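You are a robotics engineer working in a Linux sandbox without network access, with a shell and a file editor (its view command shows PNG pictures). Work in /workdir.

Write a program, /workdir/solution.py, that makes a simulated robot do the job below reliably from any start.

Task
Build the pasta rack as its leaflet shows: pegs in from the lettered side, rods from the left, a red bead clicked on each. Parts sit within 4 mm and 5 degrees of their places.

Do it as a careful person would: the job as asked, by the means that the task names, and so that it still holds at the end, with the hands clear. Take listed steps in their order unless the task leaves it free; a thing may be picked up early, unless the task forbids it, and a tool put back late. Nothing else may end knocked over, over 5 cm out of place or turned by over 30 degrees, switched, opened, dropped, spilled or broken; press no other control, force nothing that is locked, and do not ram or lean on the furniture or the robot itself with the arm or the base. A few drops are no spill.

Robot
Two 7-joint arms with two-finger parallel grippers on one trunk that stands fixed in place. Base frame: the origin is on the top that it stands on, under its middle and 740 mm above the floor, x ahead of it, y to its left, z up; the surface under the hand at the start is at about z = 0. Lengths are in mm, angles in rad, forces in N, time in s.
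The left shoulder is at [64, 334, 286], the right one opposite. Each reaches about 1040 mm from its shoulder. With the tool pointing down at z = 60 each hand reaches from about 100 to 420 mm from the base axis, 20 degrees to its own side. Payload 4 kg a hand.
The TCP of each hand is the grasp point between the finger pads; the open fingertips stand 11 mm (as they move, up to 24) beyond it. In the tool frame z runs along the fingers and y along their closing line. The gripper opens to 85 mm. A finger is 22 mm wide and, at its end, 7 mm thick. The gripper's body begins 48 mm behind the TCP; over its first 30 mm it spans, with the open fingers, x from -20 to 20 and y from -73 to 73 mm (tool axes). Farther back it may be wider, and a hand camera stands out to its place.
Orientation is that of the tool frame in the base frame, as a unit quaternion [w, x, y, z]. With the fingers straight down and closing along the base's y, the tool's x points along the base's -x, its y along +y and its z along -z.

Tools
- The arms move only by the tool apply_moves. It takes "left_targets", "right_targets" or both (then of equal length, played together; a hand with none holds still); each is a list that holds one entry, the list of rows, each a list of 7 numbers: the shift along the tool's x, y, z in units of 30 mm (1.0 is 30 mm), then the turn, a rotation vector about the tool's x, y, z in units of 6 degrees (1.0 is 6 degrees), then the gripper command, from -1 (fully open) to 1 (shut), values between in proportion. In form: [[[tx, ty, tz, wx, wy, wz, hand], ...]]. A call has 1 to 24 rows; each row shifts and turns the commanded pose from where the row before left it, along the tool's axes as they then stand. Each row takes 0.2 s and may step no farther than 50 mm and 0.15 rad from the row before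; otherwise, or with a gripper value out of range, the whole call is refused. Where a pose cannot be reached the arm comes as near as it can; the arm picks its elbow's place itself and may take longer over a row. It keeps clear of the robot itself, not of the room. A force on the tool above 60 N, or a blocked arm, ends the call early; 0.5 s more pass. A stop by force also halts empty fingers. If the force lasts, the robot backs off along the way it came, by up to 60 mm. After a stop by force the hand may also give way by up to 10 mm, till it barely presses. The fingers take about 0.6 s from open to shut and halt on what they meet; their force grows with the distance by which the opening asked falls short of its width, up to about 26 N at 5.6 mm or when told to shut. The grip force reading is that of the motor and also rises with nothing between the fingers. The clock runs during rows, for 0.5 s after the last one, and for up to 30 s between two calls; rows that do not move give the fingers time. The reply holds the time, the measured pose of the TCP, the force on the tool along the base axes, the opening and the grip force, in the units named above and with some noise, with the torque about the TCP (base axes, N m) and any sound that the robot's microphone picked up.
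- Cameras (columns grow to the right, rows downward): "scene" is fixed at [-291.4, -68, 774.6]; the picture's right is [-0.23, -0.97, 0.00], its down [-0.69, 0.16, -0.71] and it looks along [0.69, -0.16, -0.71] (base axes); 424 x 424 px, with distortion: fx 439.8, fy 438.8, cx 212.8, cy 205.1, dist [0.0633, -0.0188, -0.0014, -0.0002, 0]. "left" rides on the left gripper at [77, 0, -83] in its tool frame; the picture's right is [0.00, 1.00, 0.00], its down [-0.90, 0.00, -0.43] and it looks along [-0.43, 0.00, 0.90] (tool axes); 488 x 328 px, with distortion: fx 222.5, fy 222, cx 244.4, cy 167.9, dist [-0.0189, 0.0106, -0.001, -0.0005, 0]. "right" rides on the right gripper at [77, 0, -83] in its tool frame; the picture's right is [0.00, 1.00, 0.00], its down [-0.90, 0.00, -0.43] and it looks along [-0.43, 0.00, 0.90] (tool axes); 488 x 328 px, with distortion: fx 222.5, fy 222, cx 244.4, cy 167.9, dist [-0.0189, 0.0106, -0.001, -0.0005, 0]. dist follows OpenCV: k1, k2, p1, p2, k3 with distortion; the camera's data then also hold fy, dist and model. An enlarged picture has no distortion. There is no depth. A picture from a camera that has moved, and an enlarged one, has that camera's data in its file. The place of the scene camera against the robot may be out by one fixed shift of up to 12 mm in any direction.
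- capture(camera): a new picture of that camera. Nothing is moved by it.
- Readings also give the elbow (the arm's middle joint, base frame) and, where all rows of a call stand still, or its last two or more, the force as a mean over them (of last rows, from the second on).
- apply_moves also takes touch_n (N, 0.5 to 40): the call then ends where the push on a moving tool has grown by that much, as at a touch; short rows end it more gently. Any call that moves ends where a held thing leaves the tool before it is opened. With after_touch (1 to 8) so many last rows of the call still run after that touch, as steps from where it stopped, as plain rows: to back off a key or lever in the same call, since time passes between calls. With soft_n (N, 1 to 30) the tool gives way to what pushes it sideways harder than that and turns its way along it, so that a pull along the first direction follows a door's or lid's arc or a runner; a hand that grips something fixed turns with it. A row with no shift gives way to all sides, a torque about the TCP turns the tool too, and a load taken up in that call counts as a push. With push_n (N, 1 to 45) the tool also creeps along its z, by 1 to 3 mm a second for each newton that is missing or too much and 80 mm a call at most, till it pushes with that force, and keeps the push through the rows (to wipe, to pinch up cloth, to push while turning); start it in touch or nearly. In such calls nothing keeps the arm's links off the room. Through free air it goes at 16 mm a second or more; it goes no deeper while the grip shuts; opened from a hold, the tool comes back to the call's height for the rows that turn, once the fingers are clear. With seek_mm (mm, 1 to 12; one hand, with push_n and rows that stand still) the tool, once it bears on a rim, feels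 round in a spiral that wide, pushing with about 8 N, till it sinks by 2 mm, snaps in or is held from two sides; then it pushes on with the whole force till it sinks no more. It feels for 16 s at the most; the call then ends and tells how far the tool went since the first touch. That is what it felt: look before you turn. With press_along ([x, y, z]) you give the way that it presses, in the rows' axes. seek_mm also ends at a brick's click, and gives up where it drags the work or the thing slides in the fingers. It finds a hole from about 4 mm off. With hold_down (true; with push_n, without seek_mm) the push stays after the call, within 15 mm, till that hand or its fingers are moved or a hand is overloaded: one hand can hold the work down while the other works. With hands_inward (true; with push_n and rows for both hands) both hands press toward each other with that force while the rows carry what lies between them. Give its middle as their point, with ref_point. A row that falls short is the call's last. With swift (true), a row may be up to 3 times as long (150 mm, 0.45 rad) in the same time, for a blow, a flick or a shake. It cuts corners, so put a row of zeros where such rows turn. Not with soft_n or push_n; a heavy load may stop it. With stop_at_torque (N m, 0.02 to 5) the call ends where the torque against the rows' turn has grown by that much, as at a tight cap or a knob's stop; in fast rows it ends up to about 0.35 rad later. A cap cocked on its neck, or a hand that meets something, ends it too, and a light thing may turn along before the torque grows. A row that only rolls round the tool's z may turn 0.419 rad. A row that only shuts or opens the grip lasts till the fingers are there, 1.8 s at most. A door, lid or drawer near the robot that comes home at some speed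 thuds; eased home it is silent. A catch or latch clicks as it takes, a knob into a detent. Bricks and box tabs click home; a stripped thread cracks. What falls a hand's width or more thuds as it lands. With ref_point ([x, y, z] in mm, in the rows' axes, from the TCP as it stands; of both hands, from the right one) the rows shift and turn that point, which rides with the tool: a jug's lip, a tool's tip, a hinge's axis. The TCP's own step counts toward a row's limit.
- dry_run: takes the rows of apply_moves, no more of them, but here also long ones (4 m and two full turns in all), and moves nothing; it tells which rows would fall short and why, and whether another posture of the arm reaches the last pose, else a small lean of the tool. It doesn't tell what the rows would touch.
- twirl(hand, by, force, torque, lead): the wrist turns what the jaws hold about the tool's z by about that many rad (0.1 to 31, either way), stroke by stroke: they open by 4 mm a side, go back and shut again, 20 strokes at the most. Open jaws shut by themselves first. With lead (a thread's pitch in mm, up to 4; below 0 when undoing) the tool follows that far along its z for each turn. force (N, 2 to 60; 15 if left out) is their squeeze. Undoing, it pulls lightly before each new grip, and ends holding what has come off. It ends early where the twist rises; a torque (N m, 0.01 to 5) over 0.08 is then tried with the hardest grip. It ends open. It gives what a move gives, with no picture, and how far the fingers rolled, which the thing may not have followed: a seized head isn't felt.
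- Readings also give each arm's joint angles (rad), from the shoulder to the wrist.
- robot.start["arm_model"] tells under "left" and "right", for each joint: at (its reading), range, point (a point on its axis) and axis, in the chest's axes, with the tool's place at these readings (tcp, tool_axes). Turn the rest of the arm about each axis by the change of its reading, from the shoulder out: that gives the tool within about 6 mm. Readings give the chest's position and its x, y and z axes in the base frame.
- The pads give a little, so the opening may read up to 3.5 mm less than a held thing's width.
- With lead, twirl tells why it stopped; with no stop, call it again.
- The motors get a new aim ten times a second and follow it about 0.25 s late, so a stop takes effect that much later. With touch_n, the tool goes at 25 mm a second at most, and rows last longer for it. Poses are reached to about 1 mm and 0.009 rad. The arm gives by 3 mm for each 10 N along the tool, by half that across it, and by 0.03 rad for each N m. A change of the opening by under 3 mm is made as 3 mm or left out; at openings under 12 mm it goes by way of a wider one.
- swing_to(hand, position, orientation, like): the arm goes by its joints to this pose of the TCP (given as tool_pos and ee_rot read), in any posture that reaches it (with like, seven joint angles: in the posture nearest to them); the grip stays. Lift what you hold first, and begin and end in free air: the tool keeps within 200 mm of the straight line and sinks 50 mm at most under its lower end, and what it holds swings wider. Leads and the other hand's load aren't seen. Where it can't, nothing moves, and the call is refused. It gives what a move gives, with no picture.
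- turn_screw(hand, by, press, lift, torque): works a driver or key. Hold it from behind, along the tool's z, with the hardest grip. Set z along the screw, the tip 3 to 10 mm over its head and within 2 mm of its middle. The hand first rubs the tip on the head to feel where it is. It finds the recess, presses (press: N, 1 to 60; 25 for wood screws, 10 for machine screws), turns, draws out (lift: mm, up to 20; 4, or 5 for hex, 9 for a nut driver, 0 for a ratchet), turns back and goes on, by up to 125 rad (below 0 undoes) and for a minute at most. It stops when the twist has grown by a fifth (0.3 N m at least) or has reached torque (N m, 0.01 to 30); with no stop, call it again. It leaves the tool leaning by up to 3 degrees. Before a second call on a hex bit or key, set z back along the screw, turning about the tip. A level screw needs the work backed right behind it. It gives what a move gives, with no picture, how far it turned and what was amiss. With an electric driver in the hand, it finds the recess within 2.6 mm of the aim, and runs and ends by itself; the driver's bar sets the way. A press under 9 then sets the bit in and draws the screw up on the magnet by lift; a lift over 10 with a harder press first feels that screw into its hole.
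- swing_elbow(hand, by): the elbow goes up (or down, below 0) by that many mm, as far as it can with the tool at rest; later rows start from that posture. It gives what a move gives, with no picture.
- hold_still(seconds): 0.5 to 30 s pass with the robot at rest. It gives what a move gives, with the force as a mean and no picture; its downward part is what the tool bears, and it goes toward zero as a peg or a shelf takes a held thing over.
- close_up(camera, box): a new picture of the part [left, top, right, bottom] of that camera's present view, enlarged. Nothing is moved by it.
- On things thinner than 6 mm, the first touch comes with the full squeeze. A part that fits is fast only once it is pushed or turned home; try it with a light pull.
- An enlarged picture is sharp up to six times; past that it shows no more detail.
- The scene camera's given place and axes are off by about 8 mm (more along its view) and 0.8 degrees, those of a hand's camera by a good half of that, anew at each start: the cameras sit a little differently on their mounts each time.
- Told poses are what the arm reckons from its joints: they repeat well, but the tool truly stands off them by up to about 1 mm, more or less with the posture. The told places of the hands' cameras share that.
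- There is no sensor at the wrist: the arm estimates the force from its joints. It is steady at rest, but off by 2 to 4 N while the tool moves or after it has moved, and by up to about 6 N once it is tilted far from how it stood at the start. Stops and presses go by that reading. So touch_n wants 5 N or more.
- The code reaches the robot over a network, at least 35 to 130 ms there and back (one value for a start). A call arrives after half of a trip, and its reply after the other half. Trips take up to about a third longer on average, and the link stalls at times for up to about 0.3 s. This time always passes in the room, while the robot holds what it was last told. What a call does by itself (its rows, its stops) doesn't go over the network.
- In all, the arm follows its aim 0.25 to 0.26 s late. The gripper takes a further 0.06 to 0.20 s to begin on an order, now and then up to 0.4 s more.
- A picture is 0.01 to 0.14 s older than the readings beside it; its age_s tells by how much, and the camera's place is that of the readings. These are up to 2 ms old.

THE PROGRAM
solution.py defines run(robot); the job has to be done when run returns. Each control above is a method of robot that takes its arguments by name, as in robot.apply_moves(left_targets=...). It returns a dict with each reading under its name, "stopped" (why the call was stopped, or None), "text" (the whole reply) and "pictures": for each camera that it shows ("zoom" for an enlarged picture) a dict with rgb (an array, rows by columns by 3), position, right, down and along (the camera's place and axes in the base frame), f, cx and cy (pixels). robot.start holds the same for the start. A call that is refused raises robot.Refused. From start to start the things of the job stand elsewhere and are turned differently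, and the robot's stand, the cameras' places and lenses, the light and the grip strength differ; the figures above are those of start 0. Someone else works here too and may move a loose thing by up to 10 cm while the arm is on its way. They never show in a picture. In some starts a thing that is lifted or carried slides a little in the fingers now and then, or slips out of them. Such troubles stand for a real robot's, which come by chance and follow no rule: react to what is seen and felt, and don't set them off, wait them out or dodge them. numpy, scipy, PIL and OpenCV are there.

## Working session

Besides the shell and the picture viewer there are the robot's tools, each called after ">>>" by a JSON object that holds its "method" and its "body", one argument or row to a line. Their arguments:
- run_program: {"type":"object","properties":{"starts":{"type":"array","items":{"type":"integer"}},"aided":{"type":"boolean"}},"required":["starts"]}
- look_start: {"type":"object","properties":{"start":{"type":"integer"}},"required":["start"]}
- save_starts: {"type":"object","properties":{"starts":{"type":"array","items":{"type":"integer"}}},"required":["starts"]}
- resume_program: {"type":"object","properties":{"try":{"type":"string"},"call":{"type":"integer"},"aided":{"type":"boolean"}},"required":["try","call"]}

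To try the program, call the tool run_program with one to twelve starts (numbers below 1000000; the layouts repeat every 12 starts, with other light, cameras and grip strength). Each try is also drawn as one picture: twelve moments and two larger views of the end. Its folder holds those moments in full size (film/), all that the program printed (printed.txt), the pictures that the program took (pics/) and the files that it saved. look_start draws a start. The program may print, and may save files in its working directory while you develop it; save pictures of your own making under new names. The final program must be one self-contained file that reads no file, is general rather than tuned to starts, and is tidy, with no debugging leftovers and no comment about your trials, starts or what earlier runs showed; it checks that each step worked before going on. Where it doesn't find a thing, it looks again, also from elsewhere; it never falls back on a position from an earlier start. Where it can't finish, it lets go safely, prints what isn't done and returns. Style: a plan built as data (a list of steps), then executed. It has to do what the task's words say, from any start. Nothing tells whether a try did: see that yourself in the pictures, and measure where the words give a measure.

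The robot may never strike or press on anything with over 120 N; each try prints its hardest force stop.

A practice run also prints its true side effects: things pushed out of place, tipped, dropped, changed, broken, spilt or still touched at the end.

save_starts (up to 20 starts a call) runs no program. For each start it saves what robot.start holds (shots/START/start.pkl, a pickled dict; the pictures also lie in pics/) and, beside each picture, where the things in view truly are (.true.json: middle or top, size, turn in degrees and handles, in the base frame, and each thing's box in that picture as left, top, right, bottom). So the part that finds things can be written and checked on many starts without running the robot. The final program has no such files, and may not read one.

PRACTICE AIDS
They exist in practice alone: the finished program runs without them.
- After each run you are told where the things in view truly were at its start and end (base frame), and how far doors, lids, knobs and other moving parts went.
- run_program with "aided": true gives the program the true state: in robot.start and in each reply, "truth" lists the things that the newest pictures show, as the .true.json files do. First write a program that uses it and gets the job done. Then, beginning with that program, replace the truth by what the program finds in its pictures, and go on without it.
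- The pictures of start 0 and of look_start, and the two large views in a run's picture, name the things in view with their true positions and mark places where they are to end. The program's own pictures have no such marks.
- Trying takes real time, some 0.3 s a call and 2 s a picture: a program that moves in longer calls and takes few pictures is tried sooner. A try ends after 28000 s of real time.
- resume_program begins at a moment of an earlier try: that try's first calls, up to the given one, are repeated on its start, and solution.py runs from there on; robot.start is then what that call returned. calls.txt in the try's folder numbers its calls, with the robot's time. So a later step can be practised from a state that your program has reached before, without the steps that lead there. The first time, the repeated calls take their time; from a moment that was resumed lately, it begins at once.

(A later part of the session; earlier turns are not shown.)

```bash
cd /workdir; ls; wc -l src/*.py; ls dev; ls runs | tail -20
```

```text
__pycache__
dev
pics
runs
shots
solution.py
src
start0
    95 src/a_geometry.py
   126 src/b_shapes.py
    89 src/b_shapes2.py
   248 src/c_fit.py
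   301 src/d_arms.py
   294 src/e_rig.py
   441 src/f_plan.py
   198 src/g_chart.py
   196 src/h_work.py
   241 src/i_survey.py
   344 src/j_fit.py
   244 src/k_build.py
  2817 total
b.sh
base.py
build.sh
cal.py
dims.py
dims2.py
ed.py
footdims.py
handgrid.py
layouts.py
lg.sh
lib.py
mo.py
mont.py
notes.py
ortho0.py
p.sh
pc.py
pegstat.py
proto.py
t_arm.py
top.py
tr.sh
x1.py
x10.py
x11.py
x12.py
x13.py
x14.py
x15.py
x2.py
x20.py
x3.py
x4.py
x5.py
x6.py
x7.py
x8.py
x9.py
y1.py
y2.py
y3.py
039_start42
040_start42
041_start1
041_start10
041_start3
041_start5
041_start6
041_start8
042_start48
042_start49
042_start50
042_start51
042_start52
042_start53
042_start54
042_start55
042_start56
042_start57
042_start58
042_start59
```

```bash
cd /workdir; cat src/j_fit.py
```

```text
# ------------------------------------------------------------------ fitting the parts

NUDGES = ((0, 0), (0, 0), (2, 0), (-2, 0), (0, 1.3), (0, -1.3), (3.5, 0), (-3.5, 0))
FOOT_STAYS = (2, 2, 0, 0, 0, 1)
POST_SWAYS = (0.5, 0.5, 0.5, 0.8, 0.8, 1)
BAR_SWAYS = (3, 3, 0.8, 0.7, 0.7, 1.2)
SEATED = {"post": (0.5, 0.5, 1.5, 0.8, 0.8, 1), "peg": (0.8, 0.8, 2, 1, 1, 0), "bar": BAR_SWAYS,
          "rod": (1, 1, 3, 0.6, 1.2, 0), "bead": (1, 1, 2, 1, 1, 0)}
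ROD_SAG = (52, 56, 88, 94, 116, 122), (0, -2.6, -2.6, 0, 0, 2.7)
ROD_STRAYS = (3, 3, 3, 0.5, 1.2, 0.5)


def look_alike(H, slid, pinch, lens):
    """A held rod's pose if it had slid so far, and swung just so that its tip shows at the same place in the hand's camera."""
    tip = carry(H, ROD_SHAFT * Z)
    across = np.cross(Y, tip - lens[:3, 3])
    swung = -slid * (H[:3, 2] @ across) / (np.cross(Y, tip + slid * H[:3, 2] - pinch[:3, 3]) @ across)
    return pinch @ turn(Y, np.degrees(swung)) @ inv(pinch) @ H @ shift(z=slid)


class Fitter:
    """Brings a held part into its seat on the rack."""

    def __init__(self, worker):
        self.worker, self.rig, self.planner = worker, worker.rig, worker.planner
        self.rack = {}
        self.seats = {step.name: step.seat for step in FITTINGS}

    def seat(self, step):
        """Where a part belongs, going by where its mates were last seen."""
        mates = [self.rack[name].T for name in step.mates]
        nominal = self.rack["foot"].T @ step.seat
        if step.kind == "bar":
            return mates[0] @ shift(z=POST_LENGTH - BAR_SINK)
        if step.kind in ("rod", "bead"):
            left, right = (self.hole(step, side + " cross bar")[:3, 3] for side in HANDS)
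            hole, x = (left, -SOCKET_X) if step.kind == "rod" else (right, SOCKET_X)
            return facing(hole, right - left, nominal[:3, 0]) @ shift(z=step.seat[0, 3] - x + BAR_SIDE)
        return nominal

    def goal(self, step, hand, short=0.0):
        """The tool's pose that holds the part so far short of its seat."""
        return self.seat(step) @ pose(-step.way * short) @ inv(self.rig.load[hand][1])

    def short(self, step, hand):
        """How far the held part is from its seat, along its way in."""
        return -(inv(self.seat(step)) @ self.rig.sighted(hand) @ self.rig.load[hand][1])[:3, 3] @ step.way

    def approach(self, step, hand, grasp):
        """Brings a held part before its seat, spun as little as may be from what was planned."""
        rig, (part, H) = self.rig, self.rig.load[hand]
        choices = [(spin, inv(H @ spin)) for spin in sorted(alike(step.kind, pose()), key=lambda spin: -spin[0, 0])]
        if np.less(apart(inv(H), grasp.G), (3, 4)).all():
            choices.insert(1, (pose(), grasp.G))
        for spin, G in choices:
            way = self.planner.fit_way(step, hand, grasp._replace(G=G), self.seat(step), rig.things, list(self.rack.values()), rig.fixed(hand))
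            if way:
                break
        else:
            raise Trouble("no way to the seat of the %s" % step.name)
        rig.load[hand], self.worker.grasped[hand] = (part, H @ spin), self.worker.grasped[hand] @ spin
        rig.travel(way)
        if step.kind == "peg":
            self.worker.mind_ground(hand, way.poses[0][:3, 3])
        return way

    def eye_socket(self, step, hand):
        """Holds the part before its socket and measures both."""
        rig, foot = self.rig, self.rack["foot"]
        rig.slide(hand, self.goal(step, hand, step.depth + STANDOFF[step.kind]), step=10)
        view = rig.look(hand, carry(foot.T, [(step.seat[0, 3] + x, y, z) for x in (-30, 30) for y in (-50, 35) for z in (18, 80)]))
        if not self.worker.measure(view, foot, FOOT_STAYS):
            raise Trouble("the foot is not where it was")
        self.worker.measure_held(hand, view)

    def eye_post(self, step, hand):
        """Holds the bar beside the top of its post and measures both."""
        rig, post = self.rig, self.rack[step.mates[0]]
        top = post.T @ shift(z=POST_LENGTH)
        marks = carry(top, [(x, y, z) for x in (-12, 12) for y in (-18, 18) for z in (0, -30)])
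        above = self.goal(step, hand, step.depth + 15)
        beside = [moved(above, top[:3, :2] @ (x * np.sign(step.seat[0, 3]), y)) for x in (48, 62) for y in range(-90, 91, 15)]
        rig.slide(hand, max(beside, key=lambda T: rig.would_see(hand, carry(inv(T), marks), rig.opening(hand), rig.load[hand]).sum()
                            - apart(T, above)[0] / 200), step=15)
        view = rig.look(hand, marks, 20)
        if not self.worker.measure(view, post, POST_SWAYS, self.rack["foot"].T @ self.seats[step.mates[0]]):
            raise Trouble("the %s is not where it was" % step.mates[0])
        self.worker.measure_held(hand)
        rig.slide(hand, self.goal(step, hand, step.depth + 12), step=12)

    def before(self, step, hand, short, nudge):
        """Brings the part's leading end into line, so far short of its seat, but for a nudge across and along the closing line."""
        rig, goal, way = self.rig, self.goal(step, hand, short), self.seat(step)[:3, 2]
        lead = carry(rig.load[hand][1], {"peg": PEG_SHANK, "rod": ROD_SHAFT}.get(step.kind, 0) * Z)
        across = unit(np.cross(way, goal[:3, 1])) if abs(way @ goal[:3, 1]) < 0.7 else goal[:3, 0]
        return rig.settle(hand, moved(goal, nudge[0] * across + nudge[1] * np.cross(across, way)), lead)

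    def at_home(self, step, hand):
        """Whether a held bar has gone onto its post, rather than given way in the fingers."""
        self.worker.measure_held(hand)
        return self.short(step, hand) < 4 and apart(self.seat(step), self.rig.sighted(hand) @ self.rig.load[hand][1])[1] < 4

    def sink(self, step, hand, trail):
        """Lowers a post or bar gently into its seat, and starts afresh where it meets the rim."""
        rig, eye = self.rig, self.eye_socket if step.kind == "post" else self.eye_post
        for nudge in NUDGES:
            eye(step, hand)
            way = self.seat(step)[:3, :3] @ step.way
            start = self.before(step, hand, step.depth + 3, nudge)
            for touch in (9, 14):
                rig.slide(hand, moved(start, way * (step.depth + 7)), step=3, touch_n=touch)
                short = self.short(step, hand)
                note("sink %.1f" % short, rig, hand)
                if not 2 <= short <= step.depth - 4:
                    break
            if short < 8 if step.kind == "post" else short < 2 and self.at_home(step, hand):
                return
            rig.slide(hand, moved(start, -way * 9), step=6)
        raise Trouble("the %s does not go in" % step.name)

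    def track(self, hand):
        foot = self.rack["foot"]
        return self.see_foot(self.rig.look(hand, carry(foot.T, corners(foot.shape)), 40))

    def see_foot(self, view):
        """Measures the foot in a view; what stands on it is taken to have moved with it."""
        foot = self.rack["foot"]
        was = foot.T
        seen = self.worker.measure(view, foot, FOOT_STAYS)
        for name, part in self.rack.items():
            followed = foot.T @ inv(was) @ part.T
            strays = [np.linalg.norm(T[:3, 3] - (foot.T @ self.seats.get(name, pose()))[:3, 3]) for T in (followed, part.T)]
            part.T = followed if part is not foot and strays[0] < strays[1] + 1 else part.T
        return seen

    def hole(self, step, name):
        return self.rack[name].T @ shift(-BAR_SIDE, step.seat[1, 3], BAR_HOLE_Z)

    def eye_bar(self, hand, name, more=np.zeros((0, 3))):
        """Measures a cross bar in a picture that also shows some more points."""
        bar = self.rack[name]
        view = self.rig.look(hand, np.vstack([carry(bar.T, corners(bar.shape)), more]), 25)
        if not self.worker.measure(view, bar, BAR_SWAYS, self.rack["foot"].T @ self.seats[name], BAR_HOLE_Z * Z):
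            raise Trouble("the %s is not where it was" % name)
        return view

    def mouth(self, step):
        """How far a peg or rod is from its seat when its tip reaches the hole."""
        if step.kind == "peg":
            return step.depth
        return ROD_SHAFT - (inv(self.seat(step)) @ self.hole(step, step.mates[0]))[2, 3]

    def eye_hole(self, step, hand):
        """Measures what the held peg or rod is to go into."""
        if step.kind == "rod":
            return self.eye_bar(hand, step.mates[0], carry(self.seat(step), [(0, 0, ROD_SHAFT - self.mouth(step) - 50)]))
        if not self.track(hand):
            raise Trouble("the foot is not where it was")

    def eye_rod(self, step, hand, own, avoid):
        """Measures the held rod against its bar, in the hand's own view and from aside with the other hand's camera."""
        rig, helper, name = self.rig, other(hand), step.mates[0]
        bar, hole, (rod, H) = self.rack[name], self.hole(step, name), rig.load[hand]
        rod.T = rig.sighted(hand) @ H
        marks = np.vstack([carry(rod.T, [(0, 0, ROD_SHAFT), (0, 0, ROD_SHAFT - 35)]), carry(bar.T, [(0, y, BAR_HEIGHT) for y in (-105, 105)])])

        def dislike(axes, along):
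            x, y, z = (along @ hole[:3, :3]).T
            return 3 * abs(abs(y) - 0.75) + abs(x) + 100 * ((x < -0.55) | (abs(y) < 0.45))

        if not rig.watch(helper, marks, (240, 300), slopes=(30, 40, 55), avoid=avoid, dislike=dislike):
            return
        aside = rig.look(helper, np.vstack([carry(bar.T, corners(bar.shape)), marks]), 25)
        aside.slack = Loose(pose(), (3, 3, 3, 0.3, 0.3, 0.3))
        sight = Sight(aside, bar.shape, lambda: aside.of(bar.T), self.worker.screens(aside, bar))
        matched, tool = fit([sight], [aside.slack]), rig.sighted(hand)
        note("aside", "bar", sight, aside.slack, matched)

        def sights(loose):
            return [Sight(view, rod.shape, lambda view=view: view.of(tool @ loose.T), self.worker.screens(view, rod)) for view in (own, aside)]

        pinch = self.worker.pinch[hand]
        guesses = [(0.02 * abs(pitch), Loose(H, ROD_STRAYS, pinch, (0, 0, 0, 0, pitch, 0))) for pitch in (0, -1.5, 1.5, -3, 3)]
        guesses += [(0.04, Loose(look_alike(H, slid, pinch, rig.lens[hand]), ROD_STRAYS, pinch)) for slid in (-4, 4, -8, 8, -13, 13)]
        held, result = best_fit(sights, guesses, 0.8)
        note("own", "rod", sights(held)[0], held, result); note("aside", "rod", sights(held)[1], held, result)
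        note("tip shift", carry(inv(hole) @ tool @ held.T, ROD_SHAFT * Z) - carry(inv(hole) @ tool @ H, ROD_SHAFT * Z))
        if matched.good and result.good:
            rig.load[hand], self.worker.grasped[hand] = (rod, held.T), held.T

    def upright(self, step, hand):
        """Measures what a peg or rod is going into, and tells whether that still stands as it should."""
        try:
            self.eye_hole(step, hand)
        except Trouble:
            return False
        return abs(self.rack[step.mates[0]].T[2, 0]) < np.radians(1.8)

    def advance(self, step, hand, start):
        """Pushes a peg or rod in from 3 mm before its hole, and tells whether it went in or pushed the rack along."""
        way, stride, inside = self.seat(step)[:3, 2], 15, -3
        for _ in range(8):
            start = moved(start, stride * way)
            self.rig.slide(hand, start, step=4, touch_n=10)
            note("pushed", self.rig, hand)
            if not self.upright(step, hand):
                return False
            short = self.short(step, hand)
            note("inside", np.array([inside + stride, self.mouth(step) - short, short]))
            if self.mouth(step) - short < inside + stride - 6.5:
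                return False
            if short < 1.5 or stride < 8:
                return short < 4
            inside = self.mouth(step) - short
            stride = min(short, 42 if inside > 18 else 13)
        return False

    def thread(self, step, hand, trail):
        """Feeds a peg or rod into its hole. The rack is too light for the arm to feel a miss, so the camera watches."""
        rig = self.rig
        for attempt, nudge in enumerate(NUDGES):
            if step.action == "thread" or attempt:
                self.track(hand)
            rig.slide(hand, rig.trimmed(hand, self.goal(step, hand, self.mouth(step) + STANDOFF[step.kind])), step=6, touch_n=10)
            view = self.eye_hole(step, hand)
            as_taken = self.worker.measure_held(hand, view, step.action == "feed")
            if step.kind == "rod" and (attempt == 1 or not as_taken):
                self.eye_rod(step, hand, view, rig.body(hand, trail[::2]))
            start = self.before(step, hand, self.mouth(step) + 3, nudge)
            if self.advance(step, hand, start):
                return
            rig.slide(hand, moved(start, -9 * self.seat(step)[:3, 2]), step=4)
            self.eye_hole(step, hand)
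        raise Trouble("%s does not go into the %s" % (step.name, step.mates[0]))

    def hang(self, step):
        """Reckons with a partly threaded rod's hanging askew in the left bar, and gives the pose of the hole's middle."""
        rod, middle = self.rack[step.name], self.seat(step._replace(seat=self.seats[step.name])) @ shift(z=BAR_SIDE)
        behind = -(inv(middle) @ rod.T)[2, 3]
        rod.T = middle @ turn(Y, np.interp(behind, *ROD_SAG)) @ shift(z=-behind)
        return middle

    def regrip(self, step):
        """Grips a half threaded rod beyond the left bar."""
        rig, rod = self.rig, self.rack[step.name]
        middle = self.hang(step)
        found = self.planner.feeding(rod, self.seat(step), rig.things)
        if not found:
            raise Trouble("no way to feed %s home" % step.name)
        way, grasp = found
        hand = way.hand
        rig.grip(hand, grasp.opening)
        rig.travel(way)
        rig.call("hold_still", seconds=0.5)
        view = rig.look(hand, carry(rod.T, [(0, 0, ROD_SHAFT + 10), (0, 0, ROD_SHAFT - 100)]), 25)
        if not self.worker.measure(view, rod, (0, 1, 2, 1, 0, 0), rod.T, carry(inv(rod.T), middle[:3, 3]), ASKEW):
            raise Trouble("%s is not where it was" % step.name)
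        at = rig.trimmed(hand, rod.T @ grasp.G)
        rig.slide(hand, moved(at, 25 * Z), step=15)
        if rig.slide(hand, at, step=5, touch_n=10):
            rig.slide(hand, moved(at, 55 * Z))
            raise Trouble("the fingers met something on their way to %s" % step.name)
        self.worker.close(hand, rod, grasp)
        return way, grasp

    def back(self, step, helper, avoid):
        """Sets the helper's shut fingertips against the rod's head, far enough to take up the left post's play."""
        rig, rod, feed = self.rig, self.rack[step.mates[0]], step._replace(kind="rod", seat=self.seats[step.mates[0]])
        way = self.planner.pressing(helper, rod.T @ shift(z=-ROD_HEAD), rig.things, avoid)
        if not way:
            raise Trouble("no way to hold %s against its bead" % step.mates[0])
        G = inv(rod.T) @ way.poses[1]
        rig.grip(helper, 0)
        rig.travel(way)
        rig.call("hold_still", seconds=0.5)
        self.eye_bar(helper, "left cross bar")
        rod.T = self.seat(feed)
        rod.T = rod.T @ shift(z=max((inv(rod.T) @ self.rack["foot"].T @ feed.seat)[2, 3] + 3, 0.5))
        rig.slide(helper, rig.trimmed(helper, rod.T @ shift(z=-15) @ G), step=10)
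        rig.slide(helper, rig.trimmed(helper, rod.T @ G), step=3, touch_n=8)
        note("backed", rig, helper)
        self.eye_bar(helper, "left cross bar")

    def press(self, step, hand):
        """Presses a bead that sits on its rod's tip till it snaps, while the other hand holds its ground; tells whether it did."""
        rig, helper, along = self.rig, other(hand), self.seat(step)[:3, 2]
        ground = rig.tool(helper)[:3, 3]
        for _ in range(14):
            if "snap" in rig.heard or rig.force(hand) @ along > 45 or self.short(step, hand) < -9:
                break
            yielded = np.clip((ground - rig.tool(helper)[:3, 3]) @ along, -1.2, 1.2)
            rig.play({h: rig.rows(h, [moved(rig.aim[h], along * (sign * 1.5 + yielded))], 5, 2) for h, sign in ((hand, -1), (helper, 1))})
            note("press %.1f" % self.short(step, hand), rig, hand); note("   other", rig, helper)
        snapped = "snap" in rig.heard
        rig.play({h: rig.rows(h, [moved(rig.aim[h], along * (along @ (rig.tool(h) - rig.aim[h])[:3, 3]))], 5, 3) for h in HANDS})
        note("eased %.1f" % self.short(step, hand), rig, hand)
        return snapped

    def click(self, step, hand, trail):
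        """Sets a bead on its rod's tip and presses it home against the other hand's fingertips."""
        rig, helper, rod = self.rig, other(hand), self.rack[step.mates[0]]
        as_taken = rig.load[hand][1]
        self.track(hand)
        self.back(step, helper, rig.body(hand, trail[::2]))
        try:
            for nudge in NUDGES:
                rig.slide(hand, self.goal(step, hand, step.depth + STANDOFF["bead"]), step=10)
                self.worker.measure_held(hand, self.eye_bar(hand, "right cross bar"))
                if not np.less(apart(rig.load[hand][1], as_taken), (3, 8)).all():
                    raise Trouble("%s has shifted in the fingers" % step.name)
                clear = carry(inv(self.seat(step)) @ rod.T, ROD_SHAFT * Z)[2] + 5
                start, rig.heard = self.before(step, hand, clear, nudge), ""
                rig.slide(hand, moved(start, (2 - clear) * self.seat(step)[:3, 2]), step=2, touch_n=6)
                note("set %.1f of %.1f" % (self.short(step, hand), clear - 5), rig, hand)
                if self.short(step, hand) < clear - 14 and self.press(step, hand):
                    return
            raise Trouble("%s does not click home" % step.name)
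        finally:
            rig.slide(helper, moved(rig.aim[helper], -35 * rod.T[:3, 2]), step=12)

    def see_part(self, step, view):
        """Measures a fitted part in a view, and tells whether it shows in its seat."""
        part, seat, pivot = self.rack[step.name], self.seat(step), np.zeros(3)
        if step.kind == "bar":
            seat, pivot = self.rack["foot"].T @ step.seat, BAR_HOLE_Z * Z
        if step.kind == "rod" and step.action == "thread":
            pivot = (inv(seat) @ self.hang(step))[:3, 3]
        was, seen = part.T, self.worker.measure(view, part, SEATED[step.kind], seat, pivot)
        note("seated " + step.name, (seen, untwist(inv(self.seat(step)) @ part.T), untwist(inv(self.rack["foot"].T @ step.seat) @ part.T)))
        if step.kind == "rod" and step.action == "thread":
            part.T = was
        elif step.kind not in ("post", "bar"):
            part.T = seat @ shift(z=np.clip((inv(seat) @ part.T)[2, 3], -2, 2))
        return seen

    def back_out(self, step, hand):
        """Draws a held part clear of its seat, if it is in it; a rod that was being fed goes back halfway."""
        rig, seat = self.rig, self.seat(step)
        clear = ROD_SHAFT - ROD_FIRST if step.action == "feed" else (self.mouth(step) if step.kind == "rod" else step.depth) + 25
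        inside = clear - self.short(step, hand)
        if inside > 0 and np.linalg.norm(carry(inv(seat) @ rig.sighted(hand) @ rig.load[hand][1], np.zeros(3))[:2]) < 15:
            rig.slide(hand, moved(rig.aim[hand], -inside * seat[:3, :3] @ step.way), step=4, touch_n=15)
```

```bash
cd /workdir; cat src/k_build.py
```

```text
# ------------------------------------------------------------------ carrying out the plan

ATTEMPTS = 8


class Builder:
    """Carries out the steps; each action raises Trouble unless it has seen that it worked."""

    def __init__(self, robot):
        self.rig = Rig(robot)
        self.surveyor, self.worker = Surveyor(self.rig), Worker(self.rig)
        self.fitter, self.planner = Fitter(self.worker), self.worker.planner
        self.rack, self.done, self.place = self.fitter.rack, [], None

    def loose(self, *kinds):
        return [thing for thing in self.rig.things if thing.kind in kinds and thing not in self.rack.values()]

    def to_do(self):
        return [step for step in PLAN if not any(step is past for past in self.done)]

    def keep_clear(self):
        return [] if self.place is None else [site(self.place, 60)]

    # the actions

    def survey(self, step):
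        self.surveyor.survey()

    def stand(self, step):
        """Clears a place at which the arms can do all steps, and stands the foot there."""
        if not self.loose("foot") or any(self.surveyor.missing(kinds) for kinds in STOCK):
            raise Trouble("not all parts are to be found")
        foot = self.loose("foot")[0]
        rehearsal = Rehearsal(self.planner, foot)
        if self.place is None:
            self.place = rehearsal.best_place()
        if self.place is None:
            raise Trouble("there is no place at which the rack can be built")
        for part, detour in itertools.islice(iter(lambda: rehearsal.clearing(self.place), None), 15):
            self.worker.move(part, detour)
        far, angle = apart(foot.T, self.place)
        if far > 10 or angle > 2:
            ways = rehearsal.ways_to_move(self.place, self.planner.picks(foot, self.rig.things, 12))
            if not ways or len(rehearsal.uncovered(self.place)) < len(rehearsal.parts):
                self.place = None
                raise Trouble("the foot can't be brought to its place")
            self.worker.move(foot, (*min(ways, key=lambda way: way[0])[1:], self.place))
            self.surveyor.calibrate(foot, [], 2)
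        self.rack["foot"] = foot

    def make_sure(self, part):
        """Looks again which way round a part lies; where its neighbours hide that, after moving it into the open."""
        self.surveyor.study(part)
        detour = not part.sure and self.planner.detour(part, self.keep_clear() + [Thing(part.kind, part.T)])
        if detour:
            self.worker.move(part, detour)
            self.surveyor.study(part)
        part.sure = True

    def hemming(self, part):
        """The loose neighbours that keep the fingers from a part, alone or together."""
        neighbours, freeing = sorted((t for t in self.loose(*STANDOFF) if t is not part), key=lambda t: -overlap(t, part))[:4], []
        for group in (set(group) for count in range(4) for group in itertools.combinations(neighbours, count)):
            if not any(smaller <= group for smaller in freeing) and self.planner.picks(part, [t for t in self.rig.things if t not in group], 1):
                freeing.append(group)
        return list(dict.fromkeys(t for group in freeing for t in neighbours if t in group))

    def detours(self, step, parts):
        """Moves that may bring a part within reach of its seat: shifting it, tipping it over, or shifting what hems it in."""
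        rig, planner, rack = self.rig, self.planner, list(self.rack.values())
        for part in parts:
            yield part, planner.staging(step, self.fitter.seat(step), part, rig.things, rack, self.keep_clear())
        for part in parts:
            for grasp, rest in tippings(part.kind, part.T) if part.kind in ("bar", "bead") else ():
                picks = planner.picks(part, rig.things, choices=[grasp])
                yield part, picks and planner.staging(step, self.fitter.seat(step), part, rig.things, rack, self.keep_clear(), picks, rest)
        for part in parts:
            for neighbour in self.hemming(part):
                yield neighbour, planner.detour(neighbour, self.keep_clear() + [Thing(t.kind, t.T) for t in (part, neighbour)])
        for part in parts:
            yield part, planner.detour(part, self.keep_clear() + [Thing(part.kind, part.T)])

    def fetch(self, step):
        """Takes a part so that it can go straight to its seat; where none lies handy, first shifts one, or its neighbour."""
        for _ in range(4):
            parts, target, rack = self.loose(step.kind), self.fitter.seat(step), list(self.rack.values())
            if not parts:
                raise Trouble("no %s is to be found" % step.kind)
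            for part in parts:
                if not part.sure:
                    self.make_sure(part)
            found = [(*way, part) for part in parts for way in [self.planner.direct(step, target, part, self.rig.things, rack)] if way]
            if found:
                _, pick, T, grasp, part = min(found, key=lambda entry: entry[0])
                note("fetch " + step.name, (pick.hand, grasp.tilt, grasp.G[:3, 3].round(), part.middle.round()))
                self.worker.take(part, pick, T, grasp)
                return pick.hand, grasp
            part, detour = next((entry for entry in self.detours(step, parts) if entry[1]), (None, None))
            if not detour:
                break
            self.worker.move(part, detour)
        raise Trouble("no %s can be brought to its seat" % step.kind)

    def fit_part(self, step, insert):
        """Brings a part before its seat, has it inserted, lets go of it and looks whether it stays."""
        rig = self.rig
        if step.action == "feed":
            way, grasp = self.fitter.regrip(step)
        else:
            hand, grasp = self.fetch(step)
            way = self.fitter.approach(step, hand, grasp)
        rig.busy = {way.hand}
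        insert(step, way.hand, way.trail)
        rig.busy, self.rack[step.name], self.worker.in_hand = set(), rig.load[way.hand][0], None
        self.done.append(step)
        if step.kind == "rod":
            self.worker.release(way.hand, grasp.opening, 55 * Z)
        else:
            self.worker.release(way.hand, grasp.width + GAPE / 2, -45 * rig.aim[way.hand][:3, 2])
        self.inspect([step])

    def sink(self, step):
        self.fit_part(step, self.fitter.sink)

    def thread(self, step):
        self.fit_part(step, self.fitter.thread)

    feed = thread

    def click(self, step):
        self.fit_part(step, self.fitter.click)

    def gone(self, step):
        """Whether a fitted part has left its seat: no view shows it there, and two should have."""
        misses = 0
        for view in self.surveyor.views_of(self.rack[step.name]):
            seen = self.fitter.see_part(step, view)
            if seen:
                return False
            misses += seen is not None
        return misses > 1

    def inspect(self, steps):
        """Looks for the parts of these steps, unless they bear others; one that is gone counts as lost, and its steps as not done."""
        lost = []
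        for step in steps[::-1]:
            if not any(step.name in past.mates for past in self.done) and self.gone(step):
                self.rig.things.remove(self.rack.pop(step.name))
                self.done = [past for past in self.done if past.name != step.name]
                lost.append(step.name)
        if lost:
            raise Trouble("not in its seat: " + ", ".join(lost))

    def check(self, step=None):
        """Looks the whole rack over, as far as it is built; a bare foot that was moved is to be stood up anew."""
        foot = self.rack["foot"]
        if not any(self.fitter.see_foot(view) for view in self.surveyor.views_of(foot)):
            self.surveyor.find_rack(foot, list(self.rack.values()))
            if len(self.rack) == 1:
                self.done = [past for past in self.done if past.name != "foot"]
                self.rack.clear()
        self.inspect(list({past.name: past for past in self.done if past.seat is not None}.values()))

    # mending

    def unload(self, hand, step):
        """Frees a hand of its load: a half threaded rod stays in its bar, anything else goes back on the table."""
        rig, (part, H) = self.rig, self.rig.load[hand]
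        part.T = rig.sighted(hand) @ H
        if rig.opening(hand) < 3:
            rig.load[hand] = None
            return
        if step.seat is not None and part.kind == step.kind:
            self.fitter.back_out(step, hand)
        if part in self.rack.values():
            self.worker.release(hand, rig.opening(hand) + GAPE, 55 * Z)
        else:
            detour = self.planner.detour(part, [] if part.kind == "foot" else self.keep_clear(), picks=[self.worker.taken[hand]])
            if not detour:
                raise Trouble("there is no place for the %s" % part.kind)
            part.sure = part.kind not in TELLS
            self.worker.put(hand, detour[3], detour[2])

    def let_go(self, step):
        rig = self.rig
        rig.busy = set()
        for hand in HANDS:
            if rig.load[hand]:
                self.unload(hand, step)
            elif 3 < rig.opening(hand) < 70 and rig.asked[hand] == 0:
                rig.grip(hand, rig.opening(hand) + GAPE)
            self.worker.withdraw(hand)

    def recover(self, step):
        """After a trouble: frees the hands, and finds out anew where the parts are."""
        rig = self.rig
        self.let_go(step)
        if self.done:
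            lost = [thing for thing in rig.things if thing is self.worker.in_hand or thing.kind == "unknown"]
            rig.things, self.worker.in_hand = [thing for thing in rig.things if thing not in lost], None
            if lost or any(self.surveyor.missing(kinds) for kinds in STOCK):
                near = [*self.loose("foot"), *self.rack.values(), *lost]
                self.surveyor.recount(near[-1].middle if near else 340 * X, self.loose("foot", *STANDOFF))
        if "foot" in self.rack:
            self.check()

    def build(self):
        """Goes through the plan, mending what goes wrong, till all is done or a step has failed too often."""
        failures, shaken = Counter(), False
        while self.to_do() and max(failures.values(), default=0) < ATTEMPTS:
            step = self.to_do()[0]
            try:
                if shaken:
                    self.recover(last)
                shaken, last = False, step
                step = self.to_do()[0]
                note("STEP %s %s" % (step.name, step.action), self.rig.reading["clock"])
                getattr(self, step.action)(step)
                if step.seat is None:
                    self.done.append(step)
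            except (Trouble, self.rig.robot.Refused) as trouble:
                print("%s: %s" % (step.name, trouble)); note("TROUBLE", str(trouble))
                failures[step.name] += 1
                shaken = True

    def finish(self):
        """Lets go of everything, takes the hands clear and tells what is left undone."""
        left = self.to_do()
        tasks = [lambda: self.let_go(left[0] if left else PLAN[-1])] + [lambda hand=hand: self.rig.park(hand) for hand in HANDS if self.done]
        for task in itertools.islice(tasks, 9):
            try:
                task()
            except (Trouble, self.rig.robot.Refused) as trouble:
                print("clearing the hands: %s" % trouble)
                tasks.append(task)
        print("Not done: " + ", ".join(dict.fromkeys(step.name for step in left)) if left else "The rack is built.")


def run(robot):
    builder = Builder(robot)
    builder.build()
    builder.finish()
```

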